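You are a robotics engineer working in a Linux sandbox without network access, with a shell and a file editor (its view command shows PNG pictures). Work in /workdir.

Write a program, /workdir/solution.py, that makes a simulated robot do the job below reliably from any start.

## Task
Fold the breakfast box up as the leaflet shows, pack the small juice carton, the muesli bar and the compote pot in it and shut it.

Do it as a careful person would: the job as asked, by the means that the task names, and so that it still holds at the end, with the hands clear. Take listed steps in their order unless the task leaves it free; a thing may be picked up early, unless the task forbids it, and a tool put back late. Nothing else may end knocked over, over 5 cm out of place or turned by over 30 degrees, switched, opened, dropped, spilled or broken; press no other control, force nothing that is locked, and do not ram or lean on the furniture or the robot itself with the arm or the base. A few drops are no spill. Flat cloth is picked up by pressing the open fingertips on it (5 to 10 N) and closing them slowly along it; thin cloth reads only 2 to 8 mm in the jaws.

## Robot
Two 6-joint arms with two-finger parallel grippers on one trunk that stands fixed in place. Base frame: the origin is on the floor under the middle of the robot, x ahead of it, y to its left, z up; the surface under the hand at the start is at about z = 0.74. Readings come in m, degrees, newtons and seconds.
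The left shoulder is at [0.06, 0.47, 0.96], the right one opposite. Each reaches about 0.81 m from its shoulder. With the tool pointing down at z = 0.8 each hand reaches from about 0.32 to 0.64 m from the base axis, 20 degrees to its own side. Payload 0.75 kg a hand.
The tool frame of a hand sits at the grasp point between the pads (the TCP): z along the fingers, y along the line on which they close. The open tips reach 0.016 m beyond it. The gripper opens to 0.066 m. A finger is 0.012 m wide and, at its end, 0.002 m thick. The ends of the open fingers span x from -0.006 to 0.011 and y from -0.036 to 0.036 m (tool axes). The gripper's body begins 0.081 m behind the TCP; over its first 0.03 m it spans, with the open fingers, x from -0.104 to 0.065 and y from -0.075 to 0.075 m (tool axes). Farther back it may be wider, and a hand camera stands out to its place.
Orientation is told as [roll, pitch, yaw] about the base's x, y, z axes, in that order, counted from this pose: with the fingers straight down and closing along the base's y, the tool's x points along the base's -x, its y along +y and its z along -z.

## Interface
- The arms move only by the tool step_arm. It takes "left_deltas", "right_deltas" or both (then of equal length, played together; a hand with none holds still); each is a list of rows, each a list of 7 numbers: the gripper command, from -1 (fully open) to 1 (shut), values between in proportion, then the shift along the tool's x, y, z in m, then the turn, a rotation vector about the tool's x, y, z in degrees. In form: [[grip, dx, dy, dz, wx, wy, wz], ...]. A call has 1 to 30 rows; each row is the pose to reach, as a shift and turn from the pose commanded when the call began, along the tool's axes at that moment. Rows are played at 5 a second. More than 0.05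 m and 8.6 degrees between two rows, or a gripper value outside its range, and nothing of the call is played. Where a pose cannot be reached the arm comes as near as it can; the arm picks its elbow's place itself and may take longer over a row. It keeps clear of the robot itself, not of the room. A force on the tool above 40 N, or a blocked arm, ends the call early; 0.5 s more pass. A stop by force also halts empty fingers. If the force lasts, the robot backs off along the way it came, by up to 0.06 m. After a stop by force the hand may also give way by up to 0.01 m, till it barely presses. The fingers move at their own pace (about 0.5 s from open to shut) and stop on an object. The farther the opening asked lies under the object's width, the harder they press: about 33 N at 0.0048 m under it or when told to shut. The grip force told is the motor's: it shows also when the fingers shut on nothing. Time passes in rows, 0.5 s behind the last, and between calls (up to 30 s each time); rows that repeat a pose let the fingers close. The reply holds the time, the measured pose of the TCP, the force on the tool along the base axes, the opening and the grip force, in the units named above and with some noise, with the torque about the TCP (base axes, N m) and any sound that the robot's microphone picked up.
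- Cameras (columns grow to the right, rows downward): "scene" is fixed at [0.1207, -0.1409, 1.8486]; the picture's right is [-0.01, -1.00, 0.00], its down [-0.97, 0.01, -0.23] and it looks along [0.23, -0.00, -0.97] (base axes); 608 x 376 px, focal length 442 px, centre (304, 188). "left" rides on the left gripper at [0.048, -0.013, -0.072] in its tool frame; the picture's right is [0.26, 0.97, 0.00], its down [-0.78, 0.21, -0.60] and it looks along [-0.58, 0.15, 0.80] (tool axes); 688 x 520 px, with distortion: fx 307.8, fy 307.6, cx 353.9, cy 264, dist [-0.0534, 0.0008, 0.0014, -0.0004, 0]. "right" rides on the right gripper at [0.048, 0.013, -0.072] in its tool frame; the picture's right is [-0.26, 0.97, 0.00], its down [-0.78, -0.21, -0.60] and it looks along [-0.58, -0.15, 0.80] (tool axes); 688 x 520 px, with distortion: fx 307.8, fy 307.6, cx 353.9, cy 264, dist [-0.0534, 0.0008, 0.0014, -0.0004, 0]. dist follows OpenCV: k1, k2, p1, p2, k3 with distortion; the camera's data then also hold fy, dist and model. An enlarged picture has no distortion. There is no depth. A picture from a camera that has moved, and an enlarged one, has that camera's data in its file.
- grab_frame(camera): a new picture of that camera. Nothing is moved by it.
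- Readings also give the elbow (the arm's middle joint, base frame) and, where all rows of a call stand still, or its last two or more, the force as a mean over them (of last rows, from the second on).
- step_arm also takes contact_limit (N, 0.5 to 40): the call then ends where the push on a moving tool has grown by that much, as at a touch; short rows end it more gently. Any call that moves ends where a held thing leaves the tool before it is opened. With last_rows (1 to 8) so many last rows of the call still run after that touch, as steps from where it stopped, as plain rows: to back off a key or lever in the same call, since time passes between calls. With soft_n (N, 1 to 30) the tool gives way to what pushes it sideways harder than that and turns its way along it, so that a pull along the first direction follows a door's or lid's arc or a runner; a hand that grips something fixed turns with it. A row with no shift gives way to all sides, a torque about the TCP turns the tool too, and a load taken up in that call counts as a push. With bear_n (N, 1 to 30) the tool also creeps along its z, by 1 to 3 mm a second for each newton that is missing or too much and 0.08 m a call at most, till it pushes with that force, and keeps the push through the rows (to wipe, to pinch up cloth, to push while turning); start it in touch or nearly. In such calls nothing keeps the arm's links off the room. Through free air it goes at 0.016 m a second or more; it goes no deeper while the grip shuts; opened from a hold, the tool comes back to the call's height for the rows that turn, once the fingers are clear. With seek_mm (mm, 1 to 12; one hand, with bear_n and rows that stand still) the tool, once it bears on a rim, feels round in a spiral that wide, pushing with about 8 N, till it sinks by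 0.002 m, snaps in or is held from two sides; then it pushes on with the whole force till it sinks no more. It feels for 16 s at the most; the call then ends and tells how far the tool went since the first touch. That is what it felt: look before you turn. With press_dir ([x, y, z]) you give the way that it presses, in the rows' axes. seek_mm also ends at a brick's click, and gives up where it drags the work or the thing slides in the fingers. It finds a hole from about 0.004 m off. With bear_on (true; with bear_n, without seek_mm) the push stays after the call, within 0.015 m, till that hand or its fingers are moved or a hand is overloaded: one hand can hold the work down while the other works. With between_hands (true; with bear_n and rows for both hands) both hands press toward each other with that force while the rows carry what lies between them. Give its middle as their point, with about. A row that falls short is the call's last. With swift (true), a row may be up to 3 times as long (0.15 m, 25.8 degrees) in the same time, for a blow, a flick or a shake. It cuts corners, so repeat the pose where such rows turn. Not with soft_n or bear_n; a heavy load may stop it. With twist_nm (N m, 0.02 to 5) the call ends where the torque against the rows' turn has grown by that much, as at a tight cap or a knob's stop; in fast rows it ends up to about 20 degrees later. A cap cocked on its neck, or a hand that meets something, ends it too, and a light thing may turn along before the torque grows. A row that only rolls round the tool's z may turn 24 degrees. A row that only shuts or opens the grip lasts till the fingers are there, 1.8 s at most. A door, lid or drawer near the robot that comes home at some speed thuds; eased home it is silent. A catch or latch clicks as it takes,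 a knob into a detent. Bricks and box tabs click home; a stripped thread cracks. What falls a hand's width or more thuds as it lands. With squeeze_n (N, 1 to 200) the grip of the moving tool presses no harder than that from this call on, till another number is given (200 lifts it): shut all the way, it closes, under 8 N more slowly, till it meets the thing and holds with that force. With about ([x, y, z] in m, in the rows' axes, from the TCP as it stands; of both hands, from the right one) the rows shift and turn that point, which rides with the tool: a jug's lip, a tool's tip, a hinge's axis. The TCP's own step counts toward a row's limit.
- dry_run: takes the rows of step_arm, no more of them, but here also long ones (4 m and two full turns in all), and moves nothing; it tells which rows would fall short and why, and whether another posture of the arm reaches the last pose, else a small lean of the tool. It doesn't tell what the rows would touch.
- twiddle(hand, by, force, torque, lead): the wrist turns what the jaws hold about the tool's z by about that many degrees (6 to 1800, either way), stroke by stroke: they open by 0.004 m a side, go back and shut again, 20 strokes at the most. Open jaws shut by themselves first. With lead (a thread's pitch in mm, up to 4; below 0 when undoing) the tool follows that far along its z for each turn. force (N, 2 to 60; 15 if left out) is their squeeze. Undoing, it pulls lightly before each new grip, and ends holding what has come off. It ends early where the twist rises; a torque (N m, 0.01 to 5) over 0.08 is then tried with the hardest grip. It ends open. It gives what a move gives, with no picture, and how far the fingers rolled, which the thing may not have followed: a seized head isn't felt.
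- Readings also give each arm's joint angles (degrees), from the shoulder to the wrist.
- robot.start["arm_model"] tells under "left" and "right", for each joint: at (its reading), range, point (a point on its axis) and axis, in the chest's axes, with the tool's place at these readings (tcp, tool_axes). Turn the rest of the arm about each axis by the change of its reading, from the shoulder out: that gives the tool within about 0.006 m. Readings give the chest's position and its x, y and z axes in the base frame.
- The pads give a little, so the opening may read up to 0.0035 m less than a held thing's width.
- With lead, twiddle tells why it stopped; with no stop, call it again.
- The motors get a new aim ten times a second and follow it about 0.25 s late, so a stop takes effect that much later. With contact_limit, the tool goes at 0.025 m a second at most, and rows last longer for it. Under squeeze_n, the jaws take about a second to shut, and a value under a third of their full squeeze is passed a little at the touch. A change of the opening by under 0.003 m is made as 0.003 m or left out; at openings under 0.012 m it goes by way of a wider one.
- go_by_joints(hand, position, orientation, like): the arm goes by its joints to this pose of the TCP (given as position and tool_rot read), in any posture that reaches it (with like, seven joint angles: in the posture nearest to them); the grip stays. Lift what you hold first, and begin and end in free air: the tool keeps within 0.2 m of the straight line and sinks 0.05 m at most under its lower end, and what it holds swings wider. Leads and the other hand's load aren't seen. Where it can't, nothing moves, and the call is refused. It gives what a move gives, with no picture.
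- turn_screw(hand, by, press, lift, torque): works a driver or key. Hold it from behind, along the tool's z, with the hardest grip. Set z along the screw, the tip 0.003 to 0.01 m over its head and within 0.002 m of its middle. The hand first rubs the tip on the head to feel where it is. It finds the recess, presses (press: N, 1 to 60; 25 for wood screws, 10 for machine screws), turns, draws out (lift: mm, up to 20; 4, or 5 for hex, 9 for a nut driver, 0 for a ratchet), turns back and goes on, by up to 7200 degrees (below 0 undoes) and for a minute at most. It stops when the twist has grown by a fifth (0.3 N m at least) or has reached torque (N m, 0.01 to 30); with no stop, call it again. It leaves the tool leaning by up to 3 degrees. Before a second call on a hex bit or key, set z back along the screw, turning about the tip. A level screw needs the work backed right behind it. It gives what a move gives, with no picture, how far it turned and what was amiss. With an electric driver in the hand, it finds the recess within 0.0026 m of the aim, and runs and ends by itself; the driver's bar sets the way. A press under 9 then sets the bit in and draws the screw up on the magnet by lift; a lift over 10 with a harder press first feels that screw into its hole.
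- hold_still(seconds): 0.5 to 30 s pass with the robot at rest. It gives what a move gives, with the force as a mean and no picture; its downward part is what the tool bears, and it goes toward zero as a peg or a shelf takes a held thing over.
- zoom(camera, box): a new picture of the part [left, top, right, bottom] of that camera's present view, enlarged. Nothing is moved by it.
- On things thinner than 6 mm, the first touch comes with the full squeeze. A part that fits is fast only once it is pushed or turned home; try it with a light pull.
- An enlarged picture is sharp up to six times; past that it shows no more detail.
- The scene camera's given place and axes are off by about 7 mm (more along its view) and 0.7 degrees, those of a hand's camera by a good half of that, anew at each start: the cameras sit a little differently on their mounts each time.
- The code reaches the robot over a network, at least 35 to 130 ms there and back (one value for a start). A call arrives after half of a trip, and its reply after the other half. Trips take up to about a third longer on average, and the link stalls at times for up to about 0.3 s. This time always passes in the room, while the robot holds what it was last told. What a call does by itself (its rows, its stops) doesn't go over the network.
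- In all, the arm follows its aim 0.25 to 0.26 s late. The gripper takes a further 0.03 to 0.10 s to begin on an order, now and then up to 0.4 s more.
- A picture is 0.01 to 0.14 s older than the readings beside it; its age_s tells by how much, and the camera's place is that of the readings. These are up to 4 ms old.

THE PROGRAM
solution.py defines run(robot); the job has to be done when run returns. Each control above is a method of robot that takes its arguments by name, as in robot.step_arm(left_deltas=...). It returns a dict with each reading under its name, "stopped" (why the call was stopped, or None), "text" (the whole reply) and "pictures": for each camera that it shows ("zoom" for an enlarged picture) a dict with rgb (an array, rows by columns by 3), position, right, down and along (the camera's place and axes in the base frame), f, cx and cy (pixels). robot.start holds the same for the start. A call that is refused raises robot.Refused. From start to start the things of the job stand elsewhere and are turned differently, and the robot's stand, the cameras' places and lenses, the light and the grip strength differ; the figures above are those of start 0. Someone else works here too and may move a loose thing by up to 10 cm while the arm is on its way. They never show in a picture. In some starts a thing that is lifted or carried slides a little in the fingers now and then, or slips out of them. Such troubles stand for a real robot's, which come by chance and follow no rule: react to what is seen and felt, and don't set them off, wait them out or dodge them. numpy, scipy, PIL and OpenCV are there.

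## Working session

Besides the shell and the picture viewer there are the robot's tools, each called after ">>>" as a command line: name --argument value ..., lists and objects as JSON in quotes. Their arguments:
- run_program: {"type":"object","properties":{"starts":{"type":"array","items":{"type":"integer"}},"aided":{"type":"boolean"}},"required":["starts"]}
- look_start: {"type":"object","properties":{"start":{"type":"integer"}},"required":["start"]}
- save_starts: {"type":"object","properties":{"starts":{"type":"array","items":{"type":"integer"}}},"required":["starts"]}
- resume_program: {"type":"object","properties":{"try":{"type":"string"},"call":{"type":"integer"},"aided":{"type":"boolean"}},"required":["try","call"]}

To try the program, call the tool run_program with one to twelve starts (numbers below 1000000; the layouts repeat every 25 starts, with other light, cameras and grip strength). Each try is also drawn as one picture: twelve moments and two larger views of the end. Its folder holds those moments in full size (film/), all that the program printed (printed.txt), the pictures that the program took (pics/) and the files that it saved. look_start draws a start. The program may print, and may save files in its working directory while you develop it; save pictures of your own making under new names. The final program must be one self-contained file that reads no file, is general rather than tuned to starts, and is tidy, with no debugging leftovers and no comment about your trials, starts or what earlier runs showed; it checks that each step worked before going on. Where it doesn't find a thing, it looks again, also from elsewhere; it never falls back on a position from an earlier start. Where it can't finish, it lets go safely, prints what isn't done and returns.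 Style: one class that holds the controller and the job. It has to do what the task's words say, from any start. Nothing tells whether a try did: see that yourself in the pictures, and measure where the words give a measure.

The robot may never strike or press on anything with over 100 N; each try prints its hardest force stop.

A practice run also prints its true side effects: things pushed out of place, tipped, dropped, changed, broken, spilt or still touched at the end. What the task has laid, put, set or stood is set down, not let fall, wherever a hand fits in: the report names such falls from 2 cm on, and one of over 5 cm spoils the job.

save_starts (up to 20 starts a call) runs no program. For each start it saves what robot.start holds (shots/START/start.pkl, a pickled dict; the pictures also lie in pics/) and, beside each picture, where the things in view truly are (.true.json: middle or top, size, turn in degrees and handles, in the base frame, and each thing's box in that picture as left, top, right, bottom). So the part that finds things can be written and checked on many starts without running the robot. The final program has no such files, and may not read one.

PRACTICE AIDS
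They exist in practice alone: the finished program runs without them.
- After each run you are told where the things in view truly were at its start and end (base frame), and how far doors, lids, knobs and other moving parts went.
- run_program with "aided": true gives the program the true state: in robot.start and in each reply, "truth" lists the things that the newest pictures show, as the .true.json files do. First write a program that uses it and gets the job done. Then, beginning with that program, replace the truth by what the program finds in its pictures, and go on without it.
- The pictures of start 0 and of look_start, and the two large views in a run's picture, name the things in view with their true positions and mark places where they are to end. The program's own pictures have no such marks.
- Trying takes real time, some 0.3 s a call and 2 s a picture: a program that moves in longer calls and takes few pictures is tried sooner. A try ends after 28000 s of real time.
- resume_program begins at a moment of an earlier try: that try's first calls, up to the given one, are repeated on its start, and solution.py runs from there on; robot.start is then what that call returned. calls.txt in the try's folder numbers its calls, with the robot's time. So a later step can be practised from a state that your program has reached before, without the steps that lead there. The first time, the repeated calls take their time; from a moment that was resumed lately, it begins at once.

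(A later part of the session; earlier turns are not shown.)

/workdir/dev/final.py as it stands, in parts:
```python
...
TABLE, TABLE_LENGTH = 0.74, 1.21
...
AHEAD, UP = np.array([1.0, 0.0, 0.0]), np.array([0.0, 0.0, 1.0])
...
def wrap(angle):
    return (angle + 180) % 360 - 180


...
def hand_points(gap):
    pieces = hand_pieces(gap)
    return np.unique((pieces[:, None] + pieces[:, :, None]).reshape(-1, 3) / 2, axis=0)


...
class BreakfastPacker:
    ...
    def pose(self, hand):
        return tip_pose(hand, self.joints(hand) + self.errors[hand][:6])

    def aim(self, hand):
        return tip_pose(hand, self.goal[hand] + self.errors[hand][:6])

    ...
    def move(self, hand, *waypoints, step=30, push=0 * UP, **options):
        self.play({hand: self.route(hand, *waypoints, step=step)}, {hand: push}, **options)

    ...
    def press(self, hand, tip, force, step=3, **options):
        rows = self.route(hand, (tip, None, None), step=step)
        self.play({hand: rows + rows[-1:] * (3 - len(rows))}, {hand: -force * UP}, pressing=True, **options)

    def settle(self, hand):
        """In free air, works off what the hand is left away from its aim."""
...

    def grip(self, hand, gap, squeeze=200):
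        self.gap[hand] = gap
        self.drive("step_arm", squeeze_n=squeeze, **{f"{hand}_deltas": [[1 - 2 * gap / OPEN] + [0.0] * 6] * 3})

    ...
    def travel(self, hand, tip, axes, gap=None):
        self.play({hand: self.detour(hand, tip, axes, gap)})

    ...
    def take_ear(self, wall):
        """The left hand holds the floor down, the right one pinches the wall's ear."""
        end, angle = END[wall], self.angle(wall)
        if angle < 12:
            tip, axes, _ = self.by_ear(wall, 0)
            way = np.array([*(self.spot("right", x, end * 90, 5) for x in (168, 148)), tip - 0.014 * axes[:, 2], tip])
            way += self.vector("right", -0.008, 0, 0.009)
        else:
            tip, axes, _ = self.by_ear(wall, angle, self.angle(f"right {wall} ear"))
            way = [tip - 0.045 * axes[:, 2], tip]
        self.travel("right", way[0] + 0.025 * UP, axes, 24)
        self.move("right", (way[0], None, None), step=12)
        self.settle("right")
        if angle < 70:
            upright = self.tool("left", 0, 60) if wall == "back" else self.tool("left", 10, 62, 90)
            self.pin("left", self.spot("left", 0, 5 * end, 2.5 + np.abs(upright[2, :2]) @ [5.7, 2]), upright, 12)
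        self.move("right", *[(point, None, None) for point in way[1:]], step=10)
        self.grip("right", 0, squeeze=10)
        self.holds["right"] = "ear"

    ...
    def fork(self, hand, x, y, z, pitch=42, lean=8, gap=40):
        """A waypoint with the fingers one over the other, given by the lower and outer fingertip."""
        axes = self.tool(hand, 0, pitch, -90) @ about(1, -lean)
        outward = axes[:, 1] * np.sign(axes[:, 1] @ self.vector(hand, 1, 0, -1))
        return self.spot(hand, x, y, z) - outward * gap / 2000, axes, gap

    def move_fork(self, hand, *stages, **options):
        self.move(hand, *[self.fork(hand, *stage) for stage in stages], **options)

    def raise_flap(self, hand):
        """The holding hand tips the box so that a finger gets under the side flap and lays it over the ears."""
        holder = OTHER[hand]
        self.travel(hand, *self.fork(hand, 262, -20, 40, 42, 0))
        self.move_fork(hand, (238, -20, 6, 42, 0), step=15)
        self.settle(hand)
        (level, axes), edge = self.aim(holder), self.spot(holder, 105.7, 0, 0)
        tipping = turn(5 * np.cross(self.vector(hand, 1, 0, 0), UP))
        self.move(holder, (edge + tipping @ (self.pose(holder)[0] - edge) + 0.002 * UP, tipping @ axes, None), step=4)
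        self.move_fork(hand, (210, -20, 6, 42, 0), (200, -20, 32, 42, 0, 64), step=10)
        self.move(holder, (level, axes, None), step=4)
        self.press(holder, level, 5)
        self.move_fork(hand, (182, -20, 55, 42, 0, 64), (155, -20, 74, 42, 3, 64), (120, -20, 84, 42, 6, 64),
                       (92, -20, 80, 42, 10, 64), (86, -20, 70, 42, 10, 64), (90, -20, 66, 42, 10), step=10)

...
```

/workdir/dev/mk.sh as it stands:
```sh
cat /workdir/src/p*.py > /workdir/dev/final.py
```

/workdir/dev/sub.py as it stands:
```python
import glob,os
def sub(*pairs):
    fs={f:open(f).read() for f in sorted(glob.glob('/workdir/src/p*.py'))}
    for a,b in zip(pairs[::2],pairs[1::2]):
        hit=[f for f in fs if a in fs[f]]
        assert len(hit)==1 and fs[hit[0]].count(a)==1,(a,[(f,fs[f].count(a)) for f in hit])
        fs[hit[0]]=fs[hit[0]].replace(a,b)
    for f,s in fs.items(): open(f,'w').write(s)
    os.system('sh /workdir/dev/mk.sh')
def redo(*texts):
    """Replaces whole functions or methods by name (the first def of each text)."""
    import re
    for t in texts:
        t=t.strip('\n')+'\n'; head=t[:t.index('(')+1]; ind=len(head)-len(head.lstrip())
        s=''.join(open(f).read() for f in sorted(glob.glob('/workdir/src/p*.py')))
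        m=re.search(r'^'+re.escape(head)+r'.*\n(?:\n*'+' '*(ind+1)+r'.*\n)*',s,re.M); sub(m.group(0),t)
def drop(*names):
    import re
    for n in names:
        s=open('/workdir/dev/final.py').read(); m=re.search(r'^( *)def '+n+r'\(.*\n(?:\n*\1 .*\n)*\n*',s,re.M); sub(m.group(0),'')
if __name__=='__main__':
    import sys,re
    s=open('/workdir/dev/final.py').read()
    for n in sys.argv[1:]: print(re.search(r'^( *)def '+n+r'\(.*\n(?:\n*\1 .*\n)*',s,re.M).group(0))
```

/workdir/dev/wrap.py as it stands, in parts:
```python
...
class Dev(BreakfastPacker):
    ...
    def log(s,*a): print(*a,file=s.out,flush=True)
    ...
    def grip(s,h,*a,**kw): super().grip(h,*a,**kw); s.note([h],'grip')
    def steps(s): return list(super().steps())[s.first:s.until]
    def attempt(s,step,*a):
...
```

```bash
cd /workdir; for d in runs/082_*; do echo $d; grep "raise_flap" $d/log.txt | awk '{print $2,$3,$4}' | grep -E "raise_flap:(4|9) " | tr '\n' ' '; echo; done
```

```text
runs/082_start204
256 raise_flap:4 L(-225,-21,21)e(0,-1,0)F(-2,-6,6)w40/0 258 raise_flap:9 L(-181,-19,56)e(-2,1,0)F(-1,0,-8)w64/0 311 raise_flap:4 R(226,-21,20)e(1,-1,-1)F(1,-5,5)w40/0 314 raise_flap:9 R(179,-19,57)e(0,1,1)F(0,0,-8)w64/1 
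runs/082_start205
347 raise_flap:4 L(-225,-21,21)e(0,-1,0)F(-2,-6,5)w40/0 349 raise_flap:9 L(-180,-19,55)e(-1,1,-1)F(-1,-1,-7)w64/1 424 raise_flap:4 R(225,-21,20)e(0,-1,-1)F(4,-6,5)w40/0 426 raise_flap:9 R(181,-20,55)e(2,0,-1)F(2,-1,-6)w64/1 
runs/082_start206
288 raise_flap:4 L(-227,-20,19)e(-2,0,-2)F(-2,-6,6)w40/0 291 raise_flap:9 L(-178,-19,55)e(0,1,-1)F(-1,0,-8)w64/1 355 raise_flap:4 R(225,-21,20)e(0,-1,-1)F(4,-7,6)w40/0 357 raise_flap:9 R(180,-19,55)e(1,1,-1)F(1,-1,-8)w64/0 
runs/082_start210
270 raise_flap:4 L(-225,-20,19)e(0,0,-2)F(-2,-6,5)w40/0 272 raise_flap:9 L(-180,-19,54)e(-1,1,-2)F(-1,-1,-8)w64/0 327 raise_flap:4 R(225,-21,21)e(0,-1,1)F(2,-6,5)w40/0 329 raise_flap:9 R(180,-20,55)e(1,0,-1)F(1,-1,-7)w64/0 
runs/082_start211
349 raise_flap:4 L(-225,-20,21)e(0,0,0)F(-3,-7,5)w40/0 351 raise_flap:9 L(-182,-19,54)e(-4,1,-1)F(-2,-1,-8)w64/0 406 raise_flap:4 R(226,-20,18)e(2,0,-3)F(3,-6,5)w40/0 410 raise_flap:9 R(180,-21,59)e(1,-1,3)F(1,-1,-8)w64/0 
runs/082_start212
297 raise_flap:4 L(-225,-20,20)e(0,0,-1)F(-3,-3,4)w40/0 299 raise_flap:9 L(-180,-18,55)e(-1,2,-1)F(-1,0,-8)w64/0 352 raise_flap:4 R(225,-21,20)e(0,-1,-1)F(3,-7,4)w40/0 354 raise_flap:9 R(180,-20,55)e(1,0,-1)F(2,-1,-7)w64/0 
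runs/082_start213
279 raise_flap:4 L(-225,-20,20)e(0,0,-1)F(-2,-6,6)w40/0 281 raise_flap:9 L(-179,-19,55)e(-1,1,-1)F(0,-2,-8)w64/0 334 raise_flap:4 R(225,-20,21)e(0,0,0)F(3,-6,5)w40/0 336 raise_flap:9 R(180,-19,55)e(1,1,-1)F(2,0,-9)w64/0 
runs/082_start215
274 raise_flap:4 L(-225,-20,20)e(-1,0,-1)F(-2,-5,5)w40/0 276 raise_flap:9 L(-181,-19,56)e(-3,1,0)F(-3,-1,-6)w64/0 331 raise_flap:4 R(225,-20,20)e(1,0,-1)F(3,-7,5)w40/0 333 raise_flap:9 R(180,-19,55)e(1,1,-1)F(1,-1,-7)w64/0 
runs/082_start217
323 raise_flap:4 L(-226,-20,19)e(-1,0,-2)F(-2,-6,5)w40/0 326 raise_flap:9 L(-179,-18,56)e(-1,2,0)F(-2,-1,-7)w64/0 381 raise_flap:4 R(225,-21,20)e(1,-1,0)F(3,-7,5)w40/0 383 raise_flap:9 R(182,-19,56)e(4,1,0)F(2,-1,-7)w64/0 
runs/082_start220
275 raise_flap:4 L(-226,-20,20)e(-1,0,-1)F(-4,-7,6)w40/0 277 raise_flap:9 L(-180,-20,55)e(-1,0,-1)F(-1,0,-8)w64/0 330 raise_flap:4 R(226,-21,19)e(1,-1,-2)F(2,-7,5)w40/0 334 raise_flap:9 R(179,-18,57)e(1,2,2)F(1,-1,-8)w64/1 
runs/082_start221
284 raise_flap:4 L(-225,-19,21)e(0,1,0)F(-3,-6,5)w40/0 286 raise_flap:9 L(-179,-19,57)e(0,1,1)F(-1,-1,-7)w64/0 341 raise_flap:4 R(226,-22,19)e(1,-2,-1)F(2,-5,6)w40/0 345 raise_flap:9 R(179,-16,58)e(0,4,2)F(1,1,-8)w64/0 
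runs/082_start222
314 raise_flap:4 L(-227,-19,20)e(-2,1,-1)F(-2,-6,5)w40/0 317 raise_flap:9 L(-179,-20,56)e(0,0,1)F(0,1,-7)w64/0 380 raise_flap:4 R(226,-19,19)e(2,1,-1)F(3,-5,4)w40/0 383 raise_flap:9 R(180,-19,55)e(1,1,-1)F(1,-1,-7)w64/0 
```

```bash
cd /workdir/dev; cat > /tmp/e.py <<'EOF'
from sub import *
sub('''    def grip(self, hand, gap, squeeze=200):
''','''    def feel_table(self, hand, tip):
        """Touches the table under this place with the lower fingertip and tells how much too early (mm) it is met."""
        touch = np.r_[tip[:2], TABLE - (hand_points(self.gap[hand]) @ self.aim(hand)[1][2]).min()]
        self.move(hand, (touch + 0.008 * UP, None, None), step=12)
        self.settle(hand)
        self.press(hand, touch, 5)
        return np.clip(1000 * (self.pose(hand)[0][2] - touch[2]), 0, 7)

    def grip(self, hand, gap, squeeze=200):
''',
'''        self.travel("right", way[0] + 0.025 * UP, axes, 24)
''','''        self.travel("right", way[0] + 0.025 * UP, axes, 24)
        if angle < 12:
            way += self.feel_table("right", way[0]) / 1000 * UP
''',
'''        self.move_fork(hand, (238, -20, 6, 42, 0), step=15)
''','''        low = 6 + self.feel_table(hand, self.fork(hand, 240, -20, 0, 42, 0)[0])
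        self.move_fork(hand, (238, -20, low, 42, 0), step=15)
''',
'''(210, -20, 6, 42, 0), (200''','''(210, -20, low, 42, 0), (200''')
EOF
PYTHONPATH=. python /tmp/e.py; python - <<'EOF'
s=open('/workdir/dev/wrap.py').read()
if 'feel_table' not in s:
    s=s.replace("    def steps(s):","""    def feel_table(s,h,tip):
        r=super().feel_table(h,tip); s.log('F',s.step,h,f'{1000*(s.pose(h)[0][2]-s.aim(h)[0][2]):.1f} touch {1000*(s.aim(h)[0][2]-TABLE):.1f} force {s.reply[h+"_wrist_force"][2]:.0f}'); return r
    def steps(s):""")
    open('/workdir/dev/wrap.py','w').write(s)
EOF
python dry.py '[0,5]' 99 0.6 | grep -E 'sim|False|Error'; cd ..; printf 'import sys; sys.path.insert(0,"/workdir/dev")\nimport wrap\nrun = wrap.runner(until=15,max_tries=3)\n' > solution.py
```

```text
0 sim 727s pics 134 cpu 12;   clear_goods True 56s {'bar0': (0.33, 0.46, 0, 0), 'juice1': (0.33, -0.46, 0, 0), 'pot2': (0.46, -0.46, 0, 0)}
5 sim 737s pics 136 cpu 12; 
```

>>> run_program --starts '[409,209,405,500,502,513]' --aided true

```text
start 409: the program ran to its end; ended at 637 s after 387 calls; force stops 0; side effects: takeaway front is still touched; picture: runs/091_start409/film.png
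truly, at the start (base frame, m): breakfast box middle [0.387, -0.212, 0.741], turned -123.0 degrees; small juice carton middle [0.415, -0.454, 0.758], turned 42.0 degrees; breakfast box inside top [0.39, -0.214, 0.742], turned -123.0 degrees; muesli bar middle [0.445, 0.283, 0.749], turned 50.0 degrees; compote pot middle [0.567, -0.319, 0.759], turned -83.0 degrees; breakfast box left front ear middle [0.385, -0.057, 0.741], turned to -0.0 degrees (shut 90.0, open 0.0); breakfast box front wall middle [0.313, -0.164, 0.741], turned to 0.0 degrees (shut 90.0, open 0.0); breakfast box left outer wall middle [0.46, -0.099, 0.741], turned to -0.0 degrees (shut 90.0, open 0.0); breakfast box right back ear middle [0.388, -0.367, 0.741], turned to 0.0 degrees (shut 90.0, open 0.0); breakfast box right wall top middle [0.296, -0.351, 0.741], turned to 0.0 degrees (shut 90.0, open 0.0); breakfast box right inner wall middle [0.279, -0.377, 0.741], turned to 0.0 degrees (shut 90.0, open 0.0); breakfast box left wall top middle [0.477, -0.072, 0.741], turned to 0.0 degrees (shut 90.0, open 0.0); breakfast box right outer wall middle [0.313, -0.325, 0.741], turned to 0.0 degrees (shut 90.0, open 0.0); breakfast box left inner wall middle [0.494, -0.047, 0.741], turned to 0.0 degrees (shut 90.0, open 0.0); breakfast box right lid wing middle [0.469, -0.408, 0.741], turned to -0.0 degrees (shut 90.0, open 0.0); breakfast box right front ear middle [0.244, -0.273, 0.741], turned to -0.0 degrees (shut 90.0, open 0.0)
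truly, at the end (base frame, m): breakfast box middle [0.393, 0.001, 0.741], turned -89.0 degrees; small juice carton middle [0.335, -0.518, 0.756], turned 0.0 degrees; breakfast box inside top [0.397, 0.001, 0.742], turned -89.0 degrees; muesli bar middle [0.331, 0.459, 0.749], turned 1.0 degrees; compote pot middle [0.462, -0.515, 0.757], turned -99.0 degrees; breakfast box front wall middle [0.335, 0.0, 0.77], turned to 90.0 degrees (shut 90.0, open 0.0); breakfast box left front ear middle [0.359, 0.104, 0.768], turned to 89.5 degrees (shut 90.0, open 0.0); breakfast box left inner wall middle [0.391, 0.102, 0.771], turned to 91.3 degrees (shut 90.0, open 0.0); breakfast box left wall top middle [0.391, 0.105, 0.799], turned to 88.8 degrees (shut 90.0, open 0.0); breakfast box left outer wall middle [0.391, 0.107, 0.77], turned to 89.6 degrees (shut 90.0, open 0.0); breakfast box left back ear middle [0.424, 0.105, 0.769], turned to 89.5 degrees (shut 90.0, open 0.0); breakfast box back wall middle [0.452, 0.002, 0.77], turned to 89.6 degrees (shut 90.0, open 0.0); breakfast box lid middle [0.452, 0.002, 0.856], turned to 0.6 degrees (shut 90.0, open 0.0); breakfast box left lid wing middle [0.449, 0.121, 0.858], turned to 1.4 degrees (shut 90.0, open 0.0); breakfast box right lid wing middle [0.454, -0.117, 0.858], turned to 0.2 degrees (shut 90.0, open 0.0); breakfast box right wall top middle [0.395, -0.103, 0.799], turned to 87.7 degrees (shut 90.0, open 0.0)
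truly, parts that move: breakfast box left front ear turns from 90 (shut) to 0 (open) degrees: -0 at the start, -14.3 to 160.5 on the way, 89.5 at the end; breakfast box front wall turns from 90 (shut) to 0 (open) degrees: 0 at the start, 0 to 146.6 on the way, 90 at the end; breakfast box left outer wall turns from 90 (shut) to 0 (open) degrees: -0 at the start, -0 to 90.8 on the way, 89.6 at the end; breakfast box right back ear turns from 90 (shut) to 0 (open) degrees: 0 at the start, -28.4 to 164.4 on the way, 89.5 at the end; breakfast box right wall top turns from 90 (shut) to 0 (open) degrees: 0 at the start, 0 to 102.6 on the way, 87.7 at the end; breakfast box right inner wall turns from 90 (shut) to 0 (open) degrees: 0 at the start, 0 to 103 on the way, 92.6 at the end; breakfast box left wall top turns from 90 (shut) to 0 (open) degrees: 0 at the start, -0.1 to 103.3 on the way, 88.8 at the end; breakfast box right outer wall turns from 90 (shut) to 0 (open) degrees: 0 at the start, 0 to 90.6 on the way, 89.6 at the end

start 209: the program ran to its end; ended at 628 s after 393 calls; force stops 0; side effects: takeaway front is still touched; picture: runs/091_start209/film.png
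truly, at the start (base frame, m): breakfast box middle [0.387, -0.212, 0.741], turned -123.0 degrees; small juice carton middle [0.415, -0.454, 0.758], turned 42.0 degrees; breakfast box inside top [0.39, -0.214, 0.742], turned -123.0 degrees; muesli bar middle [0.445, 0.283, 0.749], turned 50.0 degrees; compote pot middle [0.567, -0.319, 0.759], turned -83.0 degrees; breakfast box left front ear middle [0.385, -0.057, 0.741], turned to -0.0 degrees (shut 90.0, open 0.0); breakfast box right back ear middle [0.388, -0.367, 0.741], turned to 0.0 degrees (shut 90.0, open 0.0); breakfast box right outer wall middle [0.313, -0.325, 0.741], turned to 0.0 degrees (shut 90.0, open 0.0); breakfast box right wall top middle [0.296, -0.351, 0.741], turned to 0.0 degrees (shut 90.0, open 0.0); breakfast box right inner wall middle [0.279, -0.377, 0.741], turned to 0.0 degrees (shut 90.0, open 0.0); breakfast box right lid wing middle [0.469, -0.408, 0.741], turned to -0.0 degrees (shut 90.0, open 0.0); breakfast box left outer wall middle [0.46, -0.099, 0.741], turned to -0.0 degrees (shut 90.0, open 0.0); breakfast box left wall top middle [0.477, -0.072, 0.741], turned to 0.0 degrees (shut 90.0, open 0.0); breakfast box left inner wall middle [0.494, -0.047, 0.741], turned to 0.0 degrees (shut 90.0, open 0.0); breakfast box back wall middle [0.46, -0.26, 0.741], turned to -0.0 degrees (shut 90.0, open 0.0); breakfast box front wall middle [0.313, -0.164, 0.741], turned to 0.0 degrees (shut 90.0, open 0.0)
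truly, at the end (base frame, m): breakfast box middle [0.396, 0.003, 0.741], turned -89.0 degrees; small juice carton middle [0.336, -0.519, 0.756], turned 1.0 degrees; breakfast box inside top [0.4, 0.003, 0.742], turned -89.0 degrees; muesli bar middle [0.339, 0.458, 0.749], turned 1.0 degrees; breakfast box front wall middle [0.337, 0.001, 0.77], turned to 89.6 degrees (shut 90.0, open 0.0); breakfast box left front ear middle [0.36, 0.105, 0.769], turned to 89.5 degrees (shut 90.0, open 0.0); breakfast box left inner wall middle [0.393, 0.104, 0.771], turned to 91.4 degrees (shut 90.0, open 0.0); breakfast box left wall top middle [0.393, 0.106, 0.799], turned to 88.7 degrees (shut 90.0, open 0.0); breakfast box left outer wall middle [0.393, 0.109, 0.77], turned to 89.6 degrees (shut 90.0, open 0.0); breakfast box left back ear middle [0.426, 0.107, 0.768], turned to 89.5 degrees (shut 90.0, open 0.0); breakfast box back wall middle [0.454, 0.004, 0.77], turned to 90.8 degrees (shut 90.0, open 0.0); breakfast box lid middle [0.451, 0.004, 0.856], turned to 1.0 degrees (shut 90.0, open 0.0); breakfast box left lid wing middle [0.448, 0.123, 0.858], turned to 1.4 degrees (shut 90.0, open 0.0); breakfast box right lid wing middle [0.454, -0.115, 0.858], turned to 0.1 degrees (shut 90.0, open 0.0); breakfast box right inner wall middle [0.398, -0.099, 0.771], turned to 91.8 degrees (shut 90.0, open 0.0); breakfast box right wall top middle [0.398, -0.101, 0.799], turned to 88.6 degrees (shut 90.0, open 0.0)
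truly, parts that move: breakfast box left front ear turns from 90 (shut) to 0 (open) degrees: -0 at the start, -17.3 to 165.1 on the way, 89.5 at the end; breakfast box right back ear turns from 90 (shut) to 0 (open) degrees: 0 at the start, -28.3 to 167.5 on the way, 89.5 at the end; breakfast box right outer wall turns from 90 (shut) to 0 (open) degrees: 0 at the start, 0 to 90.7 on the way, 89.6 at the end; breakfast box right wall top turns from 90 (shut) to 0 (open) degrees: 0 at the start, 0 to 102.6 on the way, 88.6 at the end; breakfast box right inner wall turns from 90 (shut) to 0 (open) degrees: 0 at the start, 0 to 104.4 on the way, 91.8 at the end; breakfast box right lid wing turns from 90 (shut) to 0 (open) degrees: -0 at the start, -0 to 0.3 on the way, 0.1 at the end; breakfast box left outer wall turns from 90 (shut) to 0 (open) degrees: -0 at the start, -0 to 90.8 on the way, 89.6 at the end; breakfast box left wall top turns from 90 (shut) to 0 (open) degrees: 0 at the start, -0.1 to 103.2 on the way, 88.7 at the end

start 405: the program ran to its end; ended at 578 s after 373 calls; force stops 0; side effects: takeaway front is still touched; picture: runs/091_start405/film.png
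truly, at the start (base frame, m): breakfast box middle [0.3, 0.032, 0.741], turned -90.0 degrees; small juice carton middle [0.351, -0.252, 0.756], turned -28.0 degrees; breakfast box inside top [0.304, 0.032, 0.742], turned -90.0 degrees; muesli bar middle [0.462, 0.355, 0.749], turned -30.0 degrees; compote pot middle [0.572, -0.231, 0.757], turned -72.0 degrees; breakfast box left outer wall middle [0.3, 0.167, 0.741], turned to 0.0 degrees (shut 90.0, open 0.0); breakfast box left back ear middle [0.386, 0.161, 0.741], turned to 0.0 degrees (shut 90.0, open 0.0); breakfast box left wall top middle [0.3, 0.198, 0.741], turned to 0.0 degrees (shut 90.0, open 0.0); breakfast box right wall top middle [0.3, -0.134, 0.741], turned to 0.0 degrees (shut 90.0, open 0.0); breakfast box right inner wall middle [0.3, -0.165, 0.741], turned to 0.0 degrees (shut 90.0, open 0.0); breakfast box right outer wall middle [0.3, -0.103, 0.741], turned to 0.0 degrees (shut 90.0, open 0.0); breakfast box left inner wall middle [0.3, 0.229, 0.741], turned to 0.0 degrees (shut 90.0, open 0.0); breakfast box back wall middle [0.388, 0.032, 0.741], turned to -0.0 degrees (shut 90.0, open 0.0); breakfast box right back ear middle [0.386, -0.097, 0.741], turned to 0.0 degrees (shut 90.0, open 0.0); breakfast box left front ear middle [0.214, 0.161, 0.741], turned to -0.0 degrees (shut 90.0, open 0.0); breakfast box right front ear middle [0.214, -0.097, 0.741], turned to -0.0 degrees (shut 90.0, open 0.0)
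truly, at the end (base frame, m): breakfast box middle [0.397, 0.003, 0.741], turned -89.0 degrees; small juice carton middle [0.332, -0.464, 0.756], turned -1.0 degrees; breakfast box inside top [0.401, 0.003, 0.742], turned -89.0 degrees; muesli bar middle [0.337, 0.462, 0.749], turned -1.0 degrees; compote pot middle [0.46, -0.462, 0.757], turned -98.0 degrees; breakfast box front wall middle [0.339, 0.003, 0.77], turned to 89.9 degrees (shut 90.0, open 0.0); breakfast box left front ear middle [0.363, 0.107, 0.769], turned to 89.5 degrees (shut 90.0, open 0.0); breakfast box left inner wall middle [0.396, 0.105, 0.771], turned to 91.1 degrees (shut 90.0, open 0.0); breakfast box left wall top middle [0.396, 0.107, 0.799], turned to 89.0 degrees (shut 90.0, open 0.0); breakfast box left outer wall middle [0.396, 0.109, 0.77], turned to 89.6 degrees (shut 90.0, open 0.0); breakfast box left back ear middle [0.428, 0.107, 0.768], turned to 89.5 degrees (shut 90.0, open 0.0); breakfast box back wall middle [0.455, 0.004, 0.77], turned to 90.8 degrees (shut 90.0, open 0.0); breakfast box lid middle [0.453, 0.004, 0.856], turned to 0.9 degrees (shut 90.0, open 0.0); breakfast box left lid wing middle [0.451, 0.123, 0.858], turned to 1.4 degrees (shut 90.0, open 0.0); breakfast box right wall top middle [0.399, -0.1, 0.799], turned to 88.7 degrees (shut 90.0, open 0.0); breakfast box right lid wing middle [0.455, -0.115, 0.858], turned to 0.0 degrees (shut 90.0, open 0.0)
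truly, parts that move: breakfast box left outer wall turns from 90 (shut) to 0 (open) degrees: 0 at the start, 0 to 90.7 on the way, 89.6 at the end; breakfast box left back ear turns from 90 (shut) to 0 (open) degrees: 0 at the start, -18.2 to 159.8 on the way, 89.5 at the end; breakfast box left wall top turns from 90 (shut) to 0 (open) degrees: 0 at the start, 0 to 103.2 on the way, 89 at the end; breakfast box right wall top turns from 90 (shut) to 0 (open) degrees: 0 at the start, 0 to 102.9 on the way, 88.7 at the end; breakfast box right inner wall turns from 90 (shut) to 0 (open) degrees: 0 at the start, 0 to 102.7 on the way, 91.7 at the end; breakfast box right outer wall turns from 90 (shut) to 0 (open) degrees: 0 at the start, 0 to 90.4 on the way, 89.6 at the end; breakfast box left inner wall turns from 90 (shut) to 0 (open) degrees: 0 at the start, 0 to 102.7 on the way, 91.1 at the end; breakfast box back wall turns from 90 (shut) to 0 (open) degrees: -0 at the start, -0 to 148.5 on the way, 90.8 at the end

start 500: the program ran to its end; ended at 575 s after 344 calls; force stops 0; side effects: takeaway front is still touched; picture: runs/091_start500/film.png
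truly, at the start (base frame, m): breakfast box middle [0.292, -0.204, 0.741], turned -116.0 degrees; small juice carton middle [0.383, -0.514, 0.756], turned -114.0 degrees; breakfast box inside top [0.295, -0.206, 0.742], turned -116.0 degrees; muesli bar middle [0.317, 0.365, 0.749], turned -145.0 degrees; compote pot middle [0.611, -0.244, 0.757], turned 164.0 degrees; breakfast box left inner wall middle [0.379, -0.027, 0.741], turned to 0.0 degrees (shut 90.0, open 0.0); breakfast box left wall top middle [0.365, -0.055, 0.741], turned to 0.0 degrees (shut 90.0, open 0.0); breakfast box left outer wall middle [0.351, -0.083, 0.741], turned to 0.0 degrees (shut 90.0, open 0.0); breakfast box left front ear middle [0.272, -0.05, 0.741], turned to -0.0 degrees (shut 90.0, open 0.0); breakfast box right back ear middle [0.312, -0.358, 0.741], turned to 0.0 degrees (shut 90.0, open 0.0); breakfast box right outer wall middle [0.232, -0.325, 0.741], turned to 0.0 degrees (shut 90.0, open 0.0); breakfast box left back ear middle [0.426, -0.126, 0.741], turned to 0.0 degrees (shut 90.0, open 0.0); breakfast box right wall top middle [0.218, -0.353, 0.741], turned to 0.0 degrees (shut 90.0, open 0.0); breakfast box right lid wing middle [0.397, -0.389, 0.741], turned to 0.0 degrees (shut 90.0, open 0.0); breakfast box right inner wall middle [0.205, -0.381, 0.741], turned to 0.0 degrees (shut 90.0, open 0.0); breakfast box back wall middle [0.37, -0.243, 0.741], turned to -0.0 degrees (shut 90.0, open 0.0)
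truly, at the end (base frame, m): breakfast box middle [0.376, -0.001, 0.741], turned -91.0 degrees; small juice carton middle [0.383, -0.514, 0.756], turned -114.0 degrees; breakfast box inside top [0.38, -0.001, 0.742], turned -91.0 degrees; muesli bar middle [0.342, 0.459, 0.749], turned 180.0 degrees; compote pot middle [0.569, -0.463, 0.757], turned 140.0 degrees; breakfast box front wall middle [0.317, 0.0, 0.77], turned to 89.7 degrees (shut 90.0, open 0.0); breakfast box left front ear middle [0.344, 0.103, 0.769], turned to 89.5 degrees (shut 90.0, open 0.0); breakfast box left inner wall middle [0.377, 0.1, 0.771], turned to 91.8 degrees (shut 90.0, open 0.0); breakfast box left wall top middle [0.377, 0.103, 0.799], turned to 88.3 degrees (shut 90.0, open 0.0); breakfast box left outer wall middle [0.377, 0.105, 0.77], turned to 89.6 degrees (shut 90.0, open 0.0); breakfast box left back ear middle [0.41, 0.102, 0.769], turned to 89.5 degrees (shut 90.0, open 0.0); breakfast box back wall middle [0.435, -0.002, 0.77], turned to 89.3 degrees (shut 90.0, open 0.0); breakfast box lid middle [0.435, -0.002, 0.856], turned to 0.8 degrees (shut 90.0, open 0.0); breakfast box right front ear middle [0.342, -0.104, 0.769], turned to 89.5 degrees (shut 90.0, open 0.0); breakfast box left lid wing middle [0.436, 0.118, 0.858], turned to 1.4 degrees (shut 90.0, open 0.0); breakfast box right wall top middle [0.375, -0.105, 0.799], turned to 90.0 degrees (shut 90.0, open 0.0)
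truly, parts that move: breakfast box left inner wall turns from 90 (shut) to 0 (open) degrees: 0 at the start, 0 to 106.2 on the way, 91.8 at the end; breakfast box left wall top turns from 90 (shut) to 0 (open) degrees: 0 at the start, 0 to 103.2 on the way, 88.3 at the end; breakfast box left outer wall turns from 90 (shut) to 0 (open) degrees: 0 at the start, 0 to 90.9 on the way, 89.6 at the end; breakfast box left front ear turns from 90 (shut) to 0 (open) degrees: -0 at the start, -17.1 to 164.8 on the way, 89.5 at the end; breakfast box right back ear turns from 90 (shut) to 0 (open) degrees: 0 at the start, -30 to 159.6 on the way, 89.5 at the end; breakfast box right outer wall turns from 90 (shut) to 0 (open) degrees: 0 at the start, 0 to 90.4 on the way, 89.6 at the end; breakfast box left back ear turns from 90 (shut) to 0 (open) degrees: 0 at the start, -19.1 to 162.3 on the way, 89.5 at the end; breakfast box right wall top turns from 90 (shut) to 0 (open) degrees: 0 at the start, 0 to 103.5 on the way, 90 at the end

start 502: the program ran to its end; ended at 602 s after 382 calls; force stops 0; side effects: takeaway front is still touched; picture: runs/091_start502/film.png
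truly, at the start (base frame, m): breakfast box middle [0.319, 0.108, 0.741], turned -57.0 degrees; small juice carton middle [0.495, -0.398, 0.756], turned 71.0 degrees; breakfast box inside top [0.323, 0.11, 0.742], turned -57.0 degrees; muesli bar middle [0.489, 0.377, 0.75], turned -97.0 degrees; compote pot middle [0.537, -0.215, 0.757], turned 0.0 degrees; breakfast box back wall middle [0.393, 0.156, 0.741], turned to -0.0 degrees (shut 90.0, open 0.0); breakfast box lid middle [0.466, 0.202, 0.741], turned to -0.0 degrees (shut 90.0, open 0.0); breakfast box left lid wing middle [0.403, 0.304, 0.741], turned to 0.0 degrees (shut 90.0, open 0.0); breakfast box left back ear middle [0.322, 0.263, 0.741], turned to 0.0 degrees (shut 90.0, open 0.0); breakfast box tuck flap middle [0.536, 0.248, 0.741], turned to -0.0 degrees (shut 90.0, open 0.0); breakfast box right lid wing middle [0.532, 0.103, 0.741], turned to 0.0 degrees (shut 90.0, open 0.0); breakfast box right front ear middle [0.317, -0.047, 0.741], turned to -0.0 degrees (shut 90.0, open 0.0); breakfast box right back ear middle [0.462, 0.046, 0.741], turned to 0.0 degrees (shut 90.0, open 0.0); breakfast box left outer wall middle [0.246, 0.222, 0.741], turned to 0.0 degrees (shut 90.0, open 0.0); breakfast box right inner wall middle [0.426, -0.057, 0.741], turned to -0.0 degrees (shut 90.0, open 0.0); breakfast box right wall top middle [0.41, -0.032, 0.741], turned to -0.0 degrees (shut 90.0, open 0.0)
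truly, at the end (base frame, m): breakfast box middle [0.396, 0.0, 0.741], turned -89.0 degrees; small juice carton middle [0.339, -0.46, 0.756], turned 1.0 degrees; breakfast box inside top [0.4, 0.0, 0.742], turned -89.0 degrees; muesli bar middle [0.328, 0.464, 0.749], turned 1.0 degrees; compote pot middle [0.466, -0.461, 0.757], turned -37.0 degrees; breakfast box front wall middle [0.338, -0.001, 0.77], turned to 89.6 degrees (shut 90.0, open 0.0); breakfast box left front ear middle [0.361, 0.103, 0.769], turned to 89.5 degrees (shut 90.0, open 0.0); breakfast box left inner wall middle [0.394, 0.101, 0.771], turned to 92.3 degrees (shut 90.0, open 0.0); breakfast box left wall top middle [0.394, 0.104, 0.799], turned to 87.9 degrees (shut 90.0, open 0.0); breakfast box left outer wall middle [0.394, 0.106, 0.77], turned to 89.6 degrees (shut 90.0, open 0.0); breakfast box left back ear middle [0.427, 0.104, 0.769], turned to 89.5 degrees (shut 90.0, open 0.0); breakfast box back wall middle [0.455, 0.001, 0.77], turned to 89.8 degrees (shut 90.0, open 0.0); breakfast box lid middle [0.455, 0.001, 0.856], turned to 0.8 degrees (shut 90.0, open 0.0); breakfast box left lid wing middle [0.451, 0.121, 0.858], turned to 1.4 degrees (shut 90.0, open 0.0); breakfast box right lid wing middle [0.457, -0.118, 0.858], turned to 0.2 degrees (shut 90.0, open 0.0); breakfast box right wall top middle [0.399, -0.104, 0.799], turned to 88.3 degrees (shut 90.0, open 0.0)
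truly, parts that move: breakfast box back wall turns from 90 (shut) to 0 (open) degrees: -0 at the start, -0 to 149.1 on the way, 89.8 at the end; breakfast box lid turns from 90 (shut) to 0 (open) degrees: -0 at the start, -4.7 to 4.9 on the way, 0.8 at the end; breakfast box left lid wing turns from 90 (shut) to 0 (open) degrees: 0 at the start, 0 to 8.4 on the way, 1.4 at the end; breakfast box left back ear turns from 90 (shut) to 0 (open) degrees: 0 at the start, -19.4 to 158 on the way, 89.5 at the end; breakfast box tuck flap turns from 90 (shut) to 0 (open) degrees: -0 at the start, -0 to -0 on the way, 0 at the end; breakfast box right lid wing turns from 90 (shut) to 0 (open) degrees: 0 at the start, 0 to 0.2 on the way, 0.2 at the end; breakfast box right front ear turns from 90 (shut) to 0 (open) degrees: -0 at the start, -29.5 to 157.2 on the way, 89.5 at the end; breakfast box right back ear turns from 90 (shut) to 0 (open) degrees: 0 at the start, -28.6 to 164.6 on the way, 89.5 at the end

start 513: the program ran to its end; ended at 595 s after 376 calls; force stops 0; side effects: takeaway front is still touched; picture: runs/091_start513/film.png
truly, at the start (base frame, m): breakfast box middle [0.252, -0.005, 0.741], turned -120.0 degrees; small juice carton middle [0.6, -0.286, 0.756], turned -121.0 degrees; breakfast box inside top [0.255, -0.007, 0.742], turned -120.0 degrees; muesli bar middle [0.463, 0.339, 0.749], turned 82.0 degrees; compote pot middle [0.464, -0.227, 0.759], turned 115.0 degrees; breakfast box left outer wall middle [0.32, 0.112, 0.741], turned to -0.0 degrees (shut 90.0, open 0.0); breakfast box left wall top middle [0.336, 0.139, 0.741], turned to -0.0 degrees (shut 90.0, open 0.0); breakfast box left inner wall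 middle [0.351, 0.165, 0.741], turned to -0.0 degrees (shut 90.0, open 0.0); breakfast box left back ear middle [0.391, 0.063, 0.741], turned to -0.0 degrees (shut 90.0, open 0.0); breakfast box left front ear middle [0.243, 0.15, 0.741], turned to -0.0 degrees (shut 90.0, open 0.0); breakfast box back wall middle [0.327, -0.049, 0.741], turned to -0.0 degrees (shut 90.0, open 0.0); breakfast box left lid wing middle [0.464, 0.009, 0.741], turned to -0.0 degrees (shut 90.0, open 0.0); breakfast box front wall middle [0.177, 0.039, 0.741], turned to 0.0 degrees (shut 90.0, open 0.0); breakfast box right lid wing middle [0.343, -0.197, 0.741], turned to 0.0 degrees (shut 90.0, open 0.0); breakfast box tuck flap middle [0.474, -0.135, 0.741], turned to -0.0 degrees (shut 90.0, open 0.0); breakfast box lid middle [0.402, -0.093, 0.741], turned to 0.0 degrees (shut 90.0, open 0.0)
truly, at the end (base frame, m): breakfast box middle [0.391, 0.0, 0.741], turned -89.0 degrees; small juice carton middle [0.572, -0.46, 0.756], turned 179.0 degrees; breakfast box inside top [0.395, 0.0, 0.742], turned -89.0 degrees; muesli bar middle [0.333, 0.46, 0.749], turned -180.0 degrees; compote pot middle [0.337, -0.418, 0.757], turned 84.0 degrees; breakfast box front wall middle [0.333, -0.001, 0.77], turned to 90.0 degrees (shut 90.0, open 0.0); breakfast box left front ear middle [0.357, 0.103, 0.768], turned to 89.5 degrees (shut 90.0, open 0.0); breakfast box left inner wall middle [0.39, 0.101, 0.771], turned to 90.5 degrees (shut 90.0, open 0.0); breakfast box left wall top middle [0.39, 0.104, 0.799], turned to 89.7 degrees (shut 90.0, open 0.0); breakfast box left outer wall middle [0.39, 0.106, 0.77], turned to 89.6 degrees (shut 90.0, open 0.0); breakfast box left back ear middle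 [0.423, 0.104, 0.769], turned to 89.5 degrees (shut 90.0, open 0.0); breakfast box back wall middle [0.45, 0.001, 0.77], turned to 89.3 degrees (shut 90.0, open 0.0); breakfast box lid middle [0.45, 0.001, 0.857], turned to 0.8 degrees (shut 90.0, open 0.0); breakfast box left lid wing middle [0.448, 0.12, 0.858], turned to 1.4 degrees (shut 90.0, open 0.0); breakfast box right lid wing middle [0.452, -0.118, 0.858], turned to 0.2 degrees (shut 90.0, open 0.0); breakfast box right wall top middle [0.393, -0.104, 0.799], turned to 88.6 degrees (shut 90.0, open 0.0)
truly, parts that move: breakfast box left outer wall turns from 90 (shut) to 0 (open) degrees: -0 at the start, -0 to 90.9 on the way, 89.6 at the end; breakfast box left wall top turns from 90 (shut) to 0 (open) degrees: -0 at the start, -0 to 103.2 on the way, 89.7 at the end; breakfast box left inner wall turns from 90 (shut) to 0 (open) degrees: -0 at the start, -0 to 105.7 on the way, 90.5 at the end; breakfast box left back ear turns from 90 (shut) to 0 (open) degrees: -0 at the start, -16.7 to 161.9 on the way, 89.5 at the end; breakfast box left front ear turns from 90 (shut) to 0 (open) degrees: -0 at the start, -17.9 to 161.5 on the way, 89.5 at the end; breakfast box back wall turns from 90 (shut) to 0 (open) degrees: -0 at the start, -0 to 148.1 on the way, 89.3 at the end; breakfast box left lid wing turns from 90 (shut) to 0 (open) degrees: -0 at the start, -0 to 8.8 on the way, 1.4 at the end; breakfast box front wall turns from 90 (shut) to 0 (open) degrees: 0 at the start, 0 to 149.2 on the way, 90 at the end
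```

```bash
cd /workdir; for d in runs/091_*; do echo $d; grep -E "^F|^X|try [1-9]" $d/log.txt | cut -c1-150; done; grep -E "feel_table|take_ear|settle" runs/091_start409/log.txt | sed -n '/feel_table/,$p' | head -40 | cut -c1-110
```

```text
runs/091_start209
X RuntimeError stopped in row 7 (right hand): the held thing left the tool; the commanded pose is now the measured  ['clear_goods:1273', 'park:1253', 
#3 clear_goods  try 1 call 88 t 125
#4 align_blank  try 1 call 157 t 214
F fold_wall back right 1.8 touch 10.2 force 20
F fold_wall front right 2.1 touch 10.2 force 22
F fold_side left left -0.3 touch 15.6 force 19
F fold_side right right 1.1 touch 15.6 force 25
runs/091_start405
F fold_wall back right 0.3 touch 10.2 force 17
F fold_wall front right -0.1 touch 10.2 force 16
F fold_side left left -0.1 touch 15.6 force 13
F fold_side right right -0.1 touch 15.6 force 21
runs/091_start409
#4 align_blank  try 1 call 142 t 203
#5 fold_wall back try 1 call 170 t 252
F fold_wall back right 1.9 touch 10.2 force 20
F fold_wall front right 2.9 touch 10.2 force 24
F fold_side left left -0.9 touch 15.6 force 18
F fold_side right right 1.5 touch 15.6 force 22
runs/091_start500
F fold_wall back right -0.2 touch 10.2 force 20
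F fold_wall front right -0.0 touch 10.2 force 16
F fold_side left left 0.3 touch 15.6 force 19
F fold_side right right -0.4 touch 15.6 force 17
runs/091_start502
#4 align_blank  try 1 call 150 t 204
F fold_wall back right 2.6 touch 10.2 force 19
F fold_wall front right 1.5 touch 10.2 force 27
F fold_side left left -1.3 touch 15.6 force 16
F fold_side right right 2.5 touch 15.6 force 22
runs/091_start513
F fold_wall back right 0.0 touch 10.2 force 18
F fold_wall front right 0.3 touch 10.2 force 24
F fold_side left left -0.7 touch 15.6 force 18
F fold_side right right -0.1 touch 15.6 force 16
. 179 feel_table:3 R(160,89,17)e(0,-1,-1)F(3,-7,5)w24/0
. 180 feel_table:5 R(161,89,12)e(1,-1,2)F(8,-12,20)w22/0
. 181 take_ear:13 R(160,89,14)e(0,-1,-2)F(-1,4,-8)w24/0
. 182 settle:9 R(160,90,16)e(0,0,0)F(-2,4,-8)w24/0
. 186 take_ear:18 R(120,94,32)e(3,1,1)F(6,-7,5)w24/0 Rbe43
. 187 take_ear:19grip R(123,97,29)e(6,4,-2)F(6,-4,2)w2.3/10 x331 back2 Rbe50
. 226 take_ear:10 R(160,-91,37)e(0,-1,-2)F(0,3,4)w24/0
. 227 feel_table:3 R(160,-91,16)e(0,-1,-2)F(4,-4,6)w24/0
. 228 settle:9 R(160,-89,17)e(0,1,-1)F(-1,-1,-8)w24/0
. 229 feel_table:5 R(161,-89,13)e(1,1,3)F(12,-7,24)w23/0
. 230 take_ear:13 R(162,-89,18)e(2,1,1)F(-4,4,-11)w24/0
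. 231 settle:9 R(161,-90,17)e(1,0,1)F(4,-4,6)w24/0
. 235 settle:9 L(-2,-4,8)e(-2,1,-2)F(-5,-5,3)w0.0/19
. 236 settle:9 L(-1,-6,8)e(-1,-1,-2)F(-4,-5,-1)w0.0/19
. 238 take_ear:18 R(117,-93,30)e(1,0,-1)F(7,-5,4)w24/0 Rfe42
. 239 take_ear:19grip R(120,-92,26)e(3,1,-6)F(10,-6,4)w2.1/15 front3 back84 Rfe50
. 302 feel_table:3 L(-227,-19,22)e(0,1,-2)F(-2,-6,6)w40/0 Lbe89
. 303 feel_table:5 L(-228,-21,15)e(-2,-1,-1)F(-8,-8,18)w38/0
. 360 feel_table:3 R(228,-21,23)e(2,-1,-1)F(3,-6,5)w40/0
. 361 settle:9 R(227,-20,23)e(0,0,-1)F(2,-7,5)w40/0
. 362 feel_table:5 R(228,-21,17)e(1,-1,1)F(8,-9,22)w38/0
. 364 settle:9 R(225,-19,22)e(0,1,0)F(2,-3,-2)w40/0
```

```bash
cd /workdir; sed -n '/^#5 fold_wall back try 0/,/take_ear:10/p' runs/091_start409/log.txt | cut -c1-140; echo; sed -n '/^#5 fold_wall back try 0/,/take_ear:10/p' runs/087_start409/log.txt | cut -c1-140; for r in 079 080 082 091; do grep -h -E "^#.*try [1-9]" runs/${r}_*/log.txt; done | awk '{print $2,$3}' | sort | uniq -c | sort -rn
```

```text
#5 fold_wall back try 0 call 158 t 224
. 159 stand_by:4 L(-249,2,134)e(1,-2,-1)F(-1,-6,3)w0.0/19 R(250,7,135)e(0,-1,0)F(1,-7,1)w0.0/20
. 160 pry_ear:5 R(130,81,33)e(0,-1,1)F(8,-8,3)w66/0
. 161 pry_ear:6 R(130,81,7)e(1,-1,0)F(4,-5,4)w66/0
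. 162 pry_ear:8 R(129,82,3)e(0,0,1)F(3,-2,24)w65/0
. 163 pry_ear:9grip R(129,83,3)e(0,1,1)F(5,-6,23)w57/19
. 164 pry_ear:13 R(124,83,22)e(1,0,-1)F(0,0,19)w52/8 Rbe40
. 165 pry_ear:14 R(124,85,26)e(1,2,3)F(-19,14,-1)w65/0 x329 y-1 yaw-92 Rbe16
. 166 pry_ear:15 R(128,83,59)e(-1,-2,-2)F(-19,14,-6)w66/0
. 167 stand_by:4 R(250,7,134)e(0,-1,-1)F(0,9,-5)w66/0
O 15 (327,-2,-92) Rbe16 share 0.43 u2.2 err (0,2,-1) BAD Rbe-13
#5 fold_wall back try 1 call 170 t 252
. 171 stand_by:4 L(-250,-10,135)e(-1,-1,0)F(1,6,-6)w0.0/19 R(250,14,135)e(0,-1,0)F(1,-2,-6)w66/0 tuck0
O 16 (327,-2,-92) Rbe16 share 0.49 u2.0 err (1,2,0) ?back
O 17 (327,-2,-92) tuck3 Rbe16 share 0.47 u0.2 err (1,2,0)
. 178 take_ear:10 R(160,90,39)e(0,0,0)F(4,-8,4)w24/0 front2 tuck3

#5 fold_wall back try 0 call 160 t 225
. 161 stand_by:4 L(-251,9,135)e(-1,0,0)F(1,-1,0)w0.0/20 R(251,8,134)e(1,-1,-1)F(2,-1,3)w0.0/21 tuck0
. 162 pry_ear:5 R(128,81,33)e(-1,-1,1)F(8,-8,3)w66/0
. 163 pry_ear:6 R(128,82,9)e(-2,0,1)F(-1,0,4)w66/0
. 164 settle:9 R(128,82,8)e(-1,0,1)F(-2,1,4)w66/0
. 165 pry_ear:8 R(129,81,4)e(-1,-1,1)F(6,-7,23)w66/0
. 166 pry_ear:9grip R(130,82,4)e(1,0,1)F(6,-6,25)w58/21
. 167 pry_ear:13 R(126,82,22)e(2,0,-1)F(13,-8,20)w51/6 Rbe41
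. 168 pry_ear:14 R(125,85,26)e(2,3,3)F(-9,7,5)w65/0 x324 y-2 Rbe16
. 169 pry_ear:15 R(130,86,59)e(1,1,-2)F(-19,15,-5)w66/0
. 170 stand_by:4 R(251,9,133)e(1,-1,-2)F(0,2,5)w66/0
O 15 (322,-3,-91) Rbe16 share 0.49 u1.4 err (2,1,0)
. 174 take_ear:10 R(160,89,39)e(0,-1,0)F(4,-8,4)w24/0
      8 align_blank try
      7 bend_flaps try
      3 look_around try
      2 pack juice
      2 fold_wall back
      1 shut try
      1 fold_side left
      1 clear_goods try
      1 calibrate try
```

```bash
cd /workdir/dev; cat > /tmp/e.py <<'EOF'
from sub import *
sub('self.press(hand, touch, 5)','self.press(hand, touch, 3)')
EOF
PYTHONPATH=. python /tmp/e.py; cd ..; cp dev/final.py solution.py; cp dev/final.py dev/final_092.py; awk 'length>120' solution.py | wc -l; python -m pyflakes solution.py 2>&1 | head; python -c "import solution"; sed -n 1,40p solution.py
```

```text
0
python3.13: No module named pyflakes
"""Folds the breakfast box, packs the juice, the bar and the pot in it, and shuts it.

The base frame is in metres. The box frame is in millimetres: its origin is the middle of the box's floor, X points
to the right, Y toward the lid. Where a hand is named, X points to that hand's side. Angles are in degrees.
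"""
from contextlib import suppress
from itertools import product
from types import SimpleNamespace

import cv2
import numpy as np
from scipy.optimize import least_squares
from scipy.spatial.transform import Rotation

# ---------------------------------------------------------------------------------------------------- the robot

HANDS = ("left", "right")
SIDE = {"left": -1.0, "right": 1.0}
OTHER = {"left": "right", "right": "left"}
TABLE, TABLE_LENGTH = 0.74, 1.21
PLATE = np.array(list(product((-0.2, 0.174), (-0.6, 0.6), (0.79, 0.84))))  # the plate that carries the arms
AHEAD, UP = np.array([1.0, 0.0, 0.0]), np.array([0.0, 0.0, 1.0])
DOWNWARD = np.diag([-1.0, 1.0, -1.0])
FLANGE = np.array([[0.0, 0.0, 1.0], [0.0, 1.0, 0.0], [-1.0, 0.0, 0.0]])
UPPER_ARM, FOREARM, WRIST, ELBOW_BEND = 0.3059, 0.300, 0.1998, 11.31
JOINT_RANGE = np.array([[-175, 175], [-104, 70], [14, 176], [-175, 175], [-105, 126], [-175, 175]])
LEAST_BEND = 14  # a straighter wrist has to spin to follow a path
LEAST_REACH = 0.17  # with the wrist nearer to the shoulder, forces are read far too high
JOINT_LAG = np.array([0.12, 0.73, 0.42, 0.19, 0.24, 0.16])  # how far friction keeps a joint behind its command
JOINT_STIFFNESS = np.array([86.0, 190.0, 190.0, 30.0, 80.0, 8.0])  # N m per radian
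TIP = np.array([0.003, 0.0, 0.016])  # between the fingertips, in the tool frame
OPEN = 66.0
# Parts of a hand in mm: x from, x to, y from, y to, behind the tips from, to. A finger's y counts from its pad.
HAND_BLOCKS = [(-20, 20, -75, 75, 92, 120), (25, 65, -26, 26, 88, 115), (-104, -55, -22, 22, 100, 145),
               (-60, -20, -15, 15, 115, 150), (-30, 30, -35, 35, 120, 240)]
# Sections through a finger in mm: behind the tip, x from, x to, thickness.
FINGER_SECTIONS = [(0, -3, 8.5, 1), (18, -12, 11.5, 9), (36, -20, 14.5, 17), (54, -29, 17.5, 24), (66, -36, 29, 25),
                   (92, -28, 24, 25)]
FINGER_PIECES = 2 * len(FINGER_SECTIONS) - 2
```

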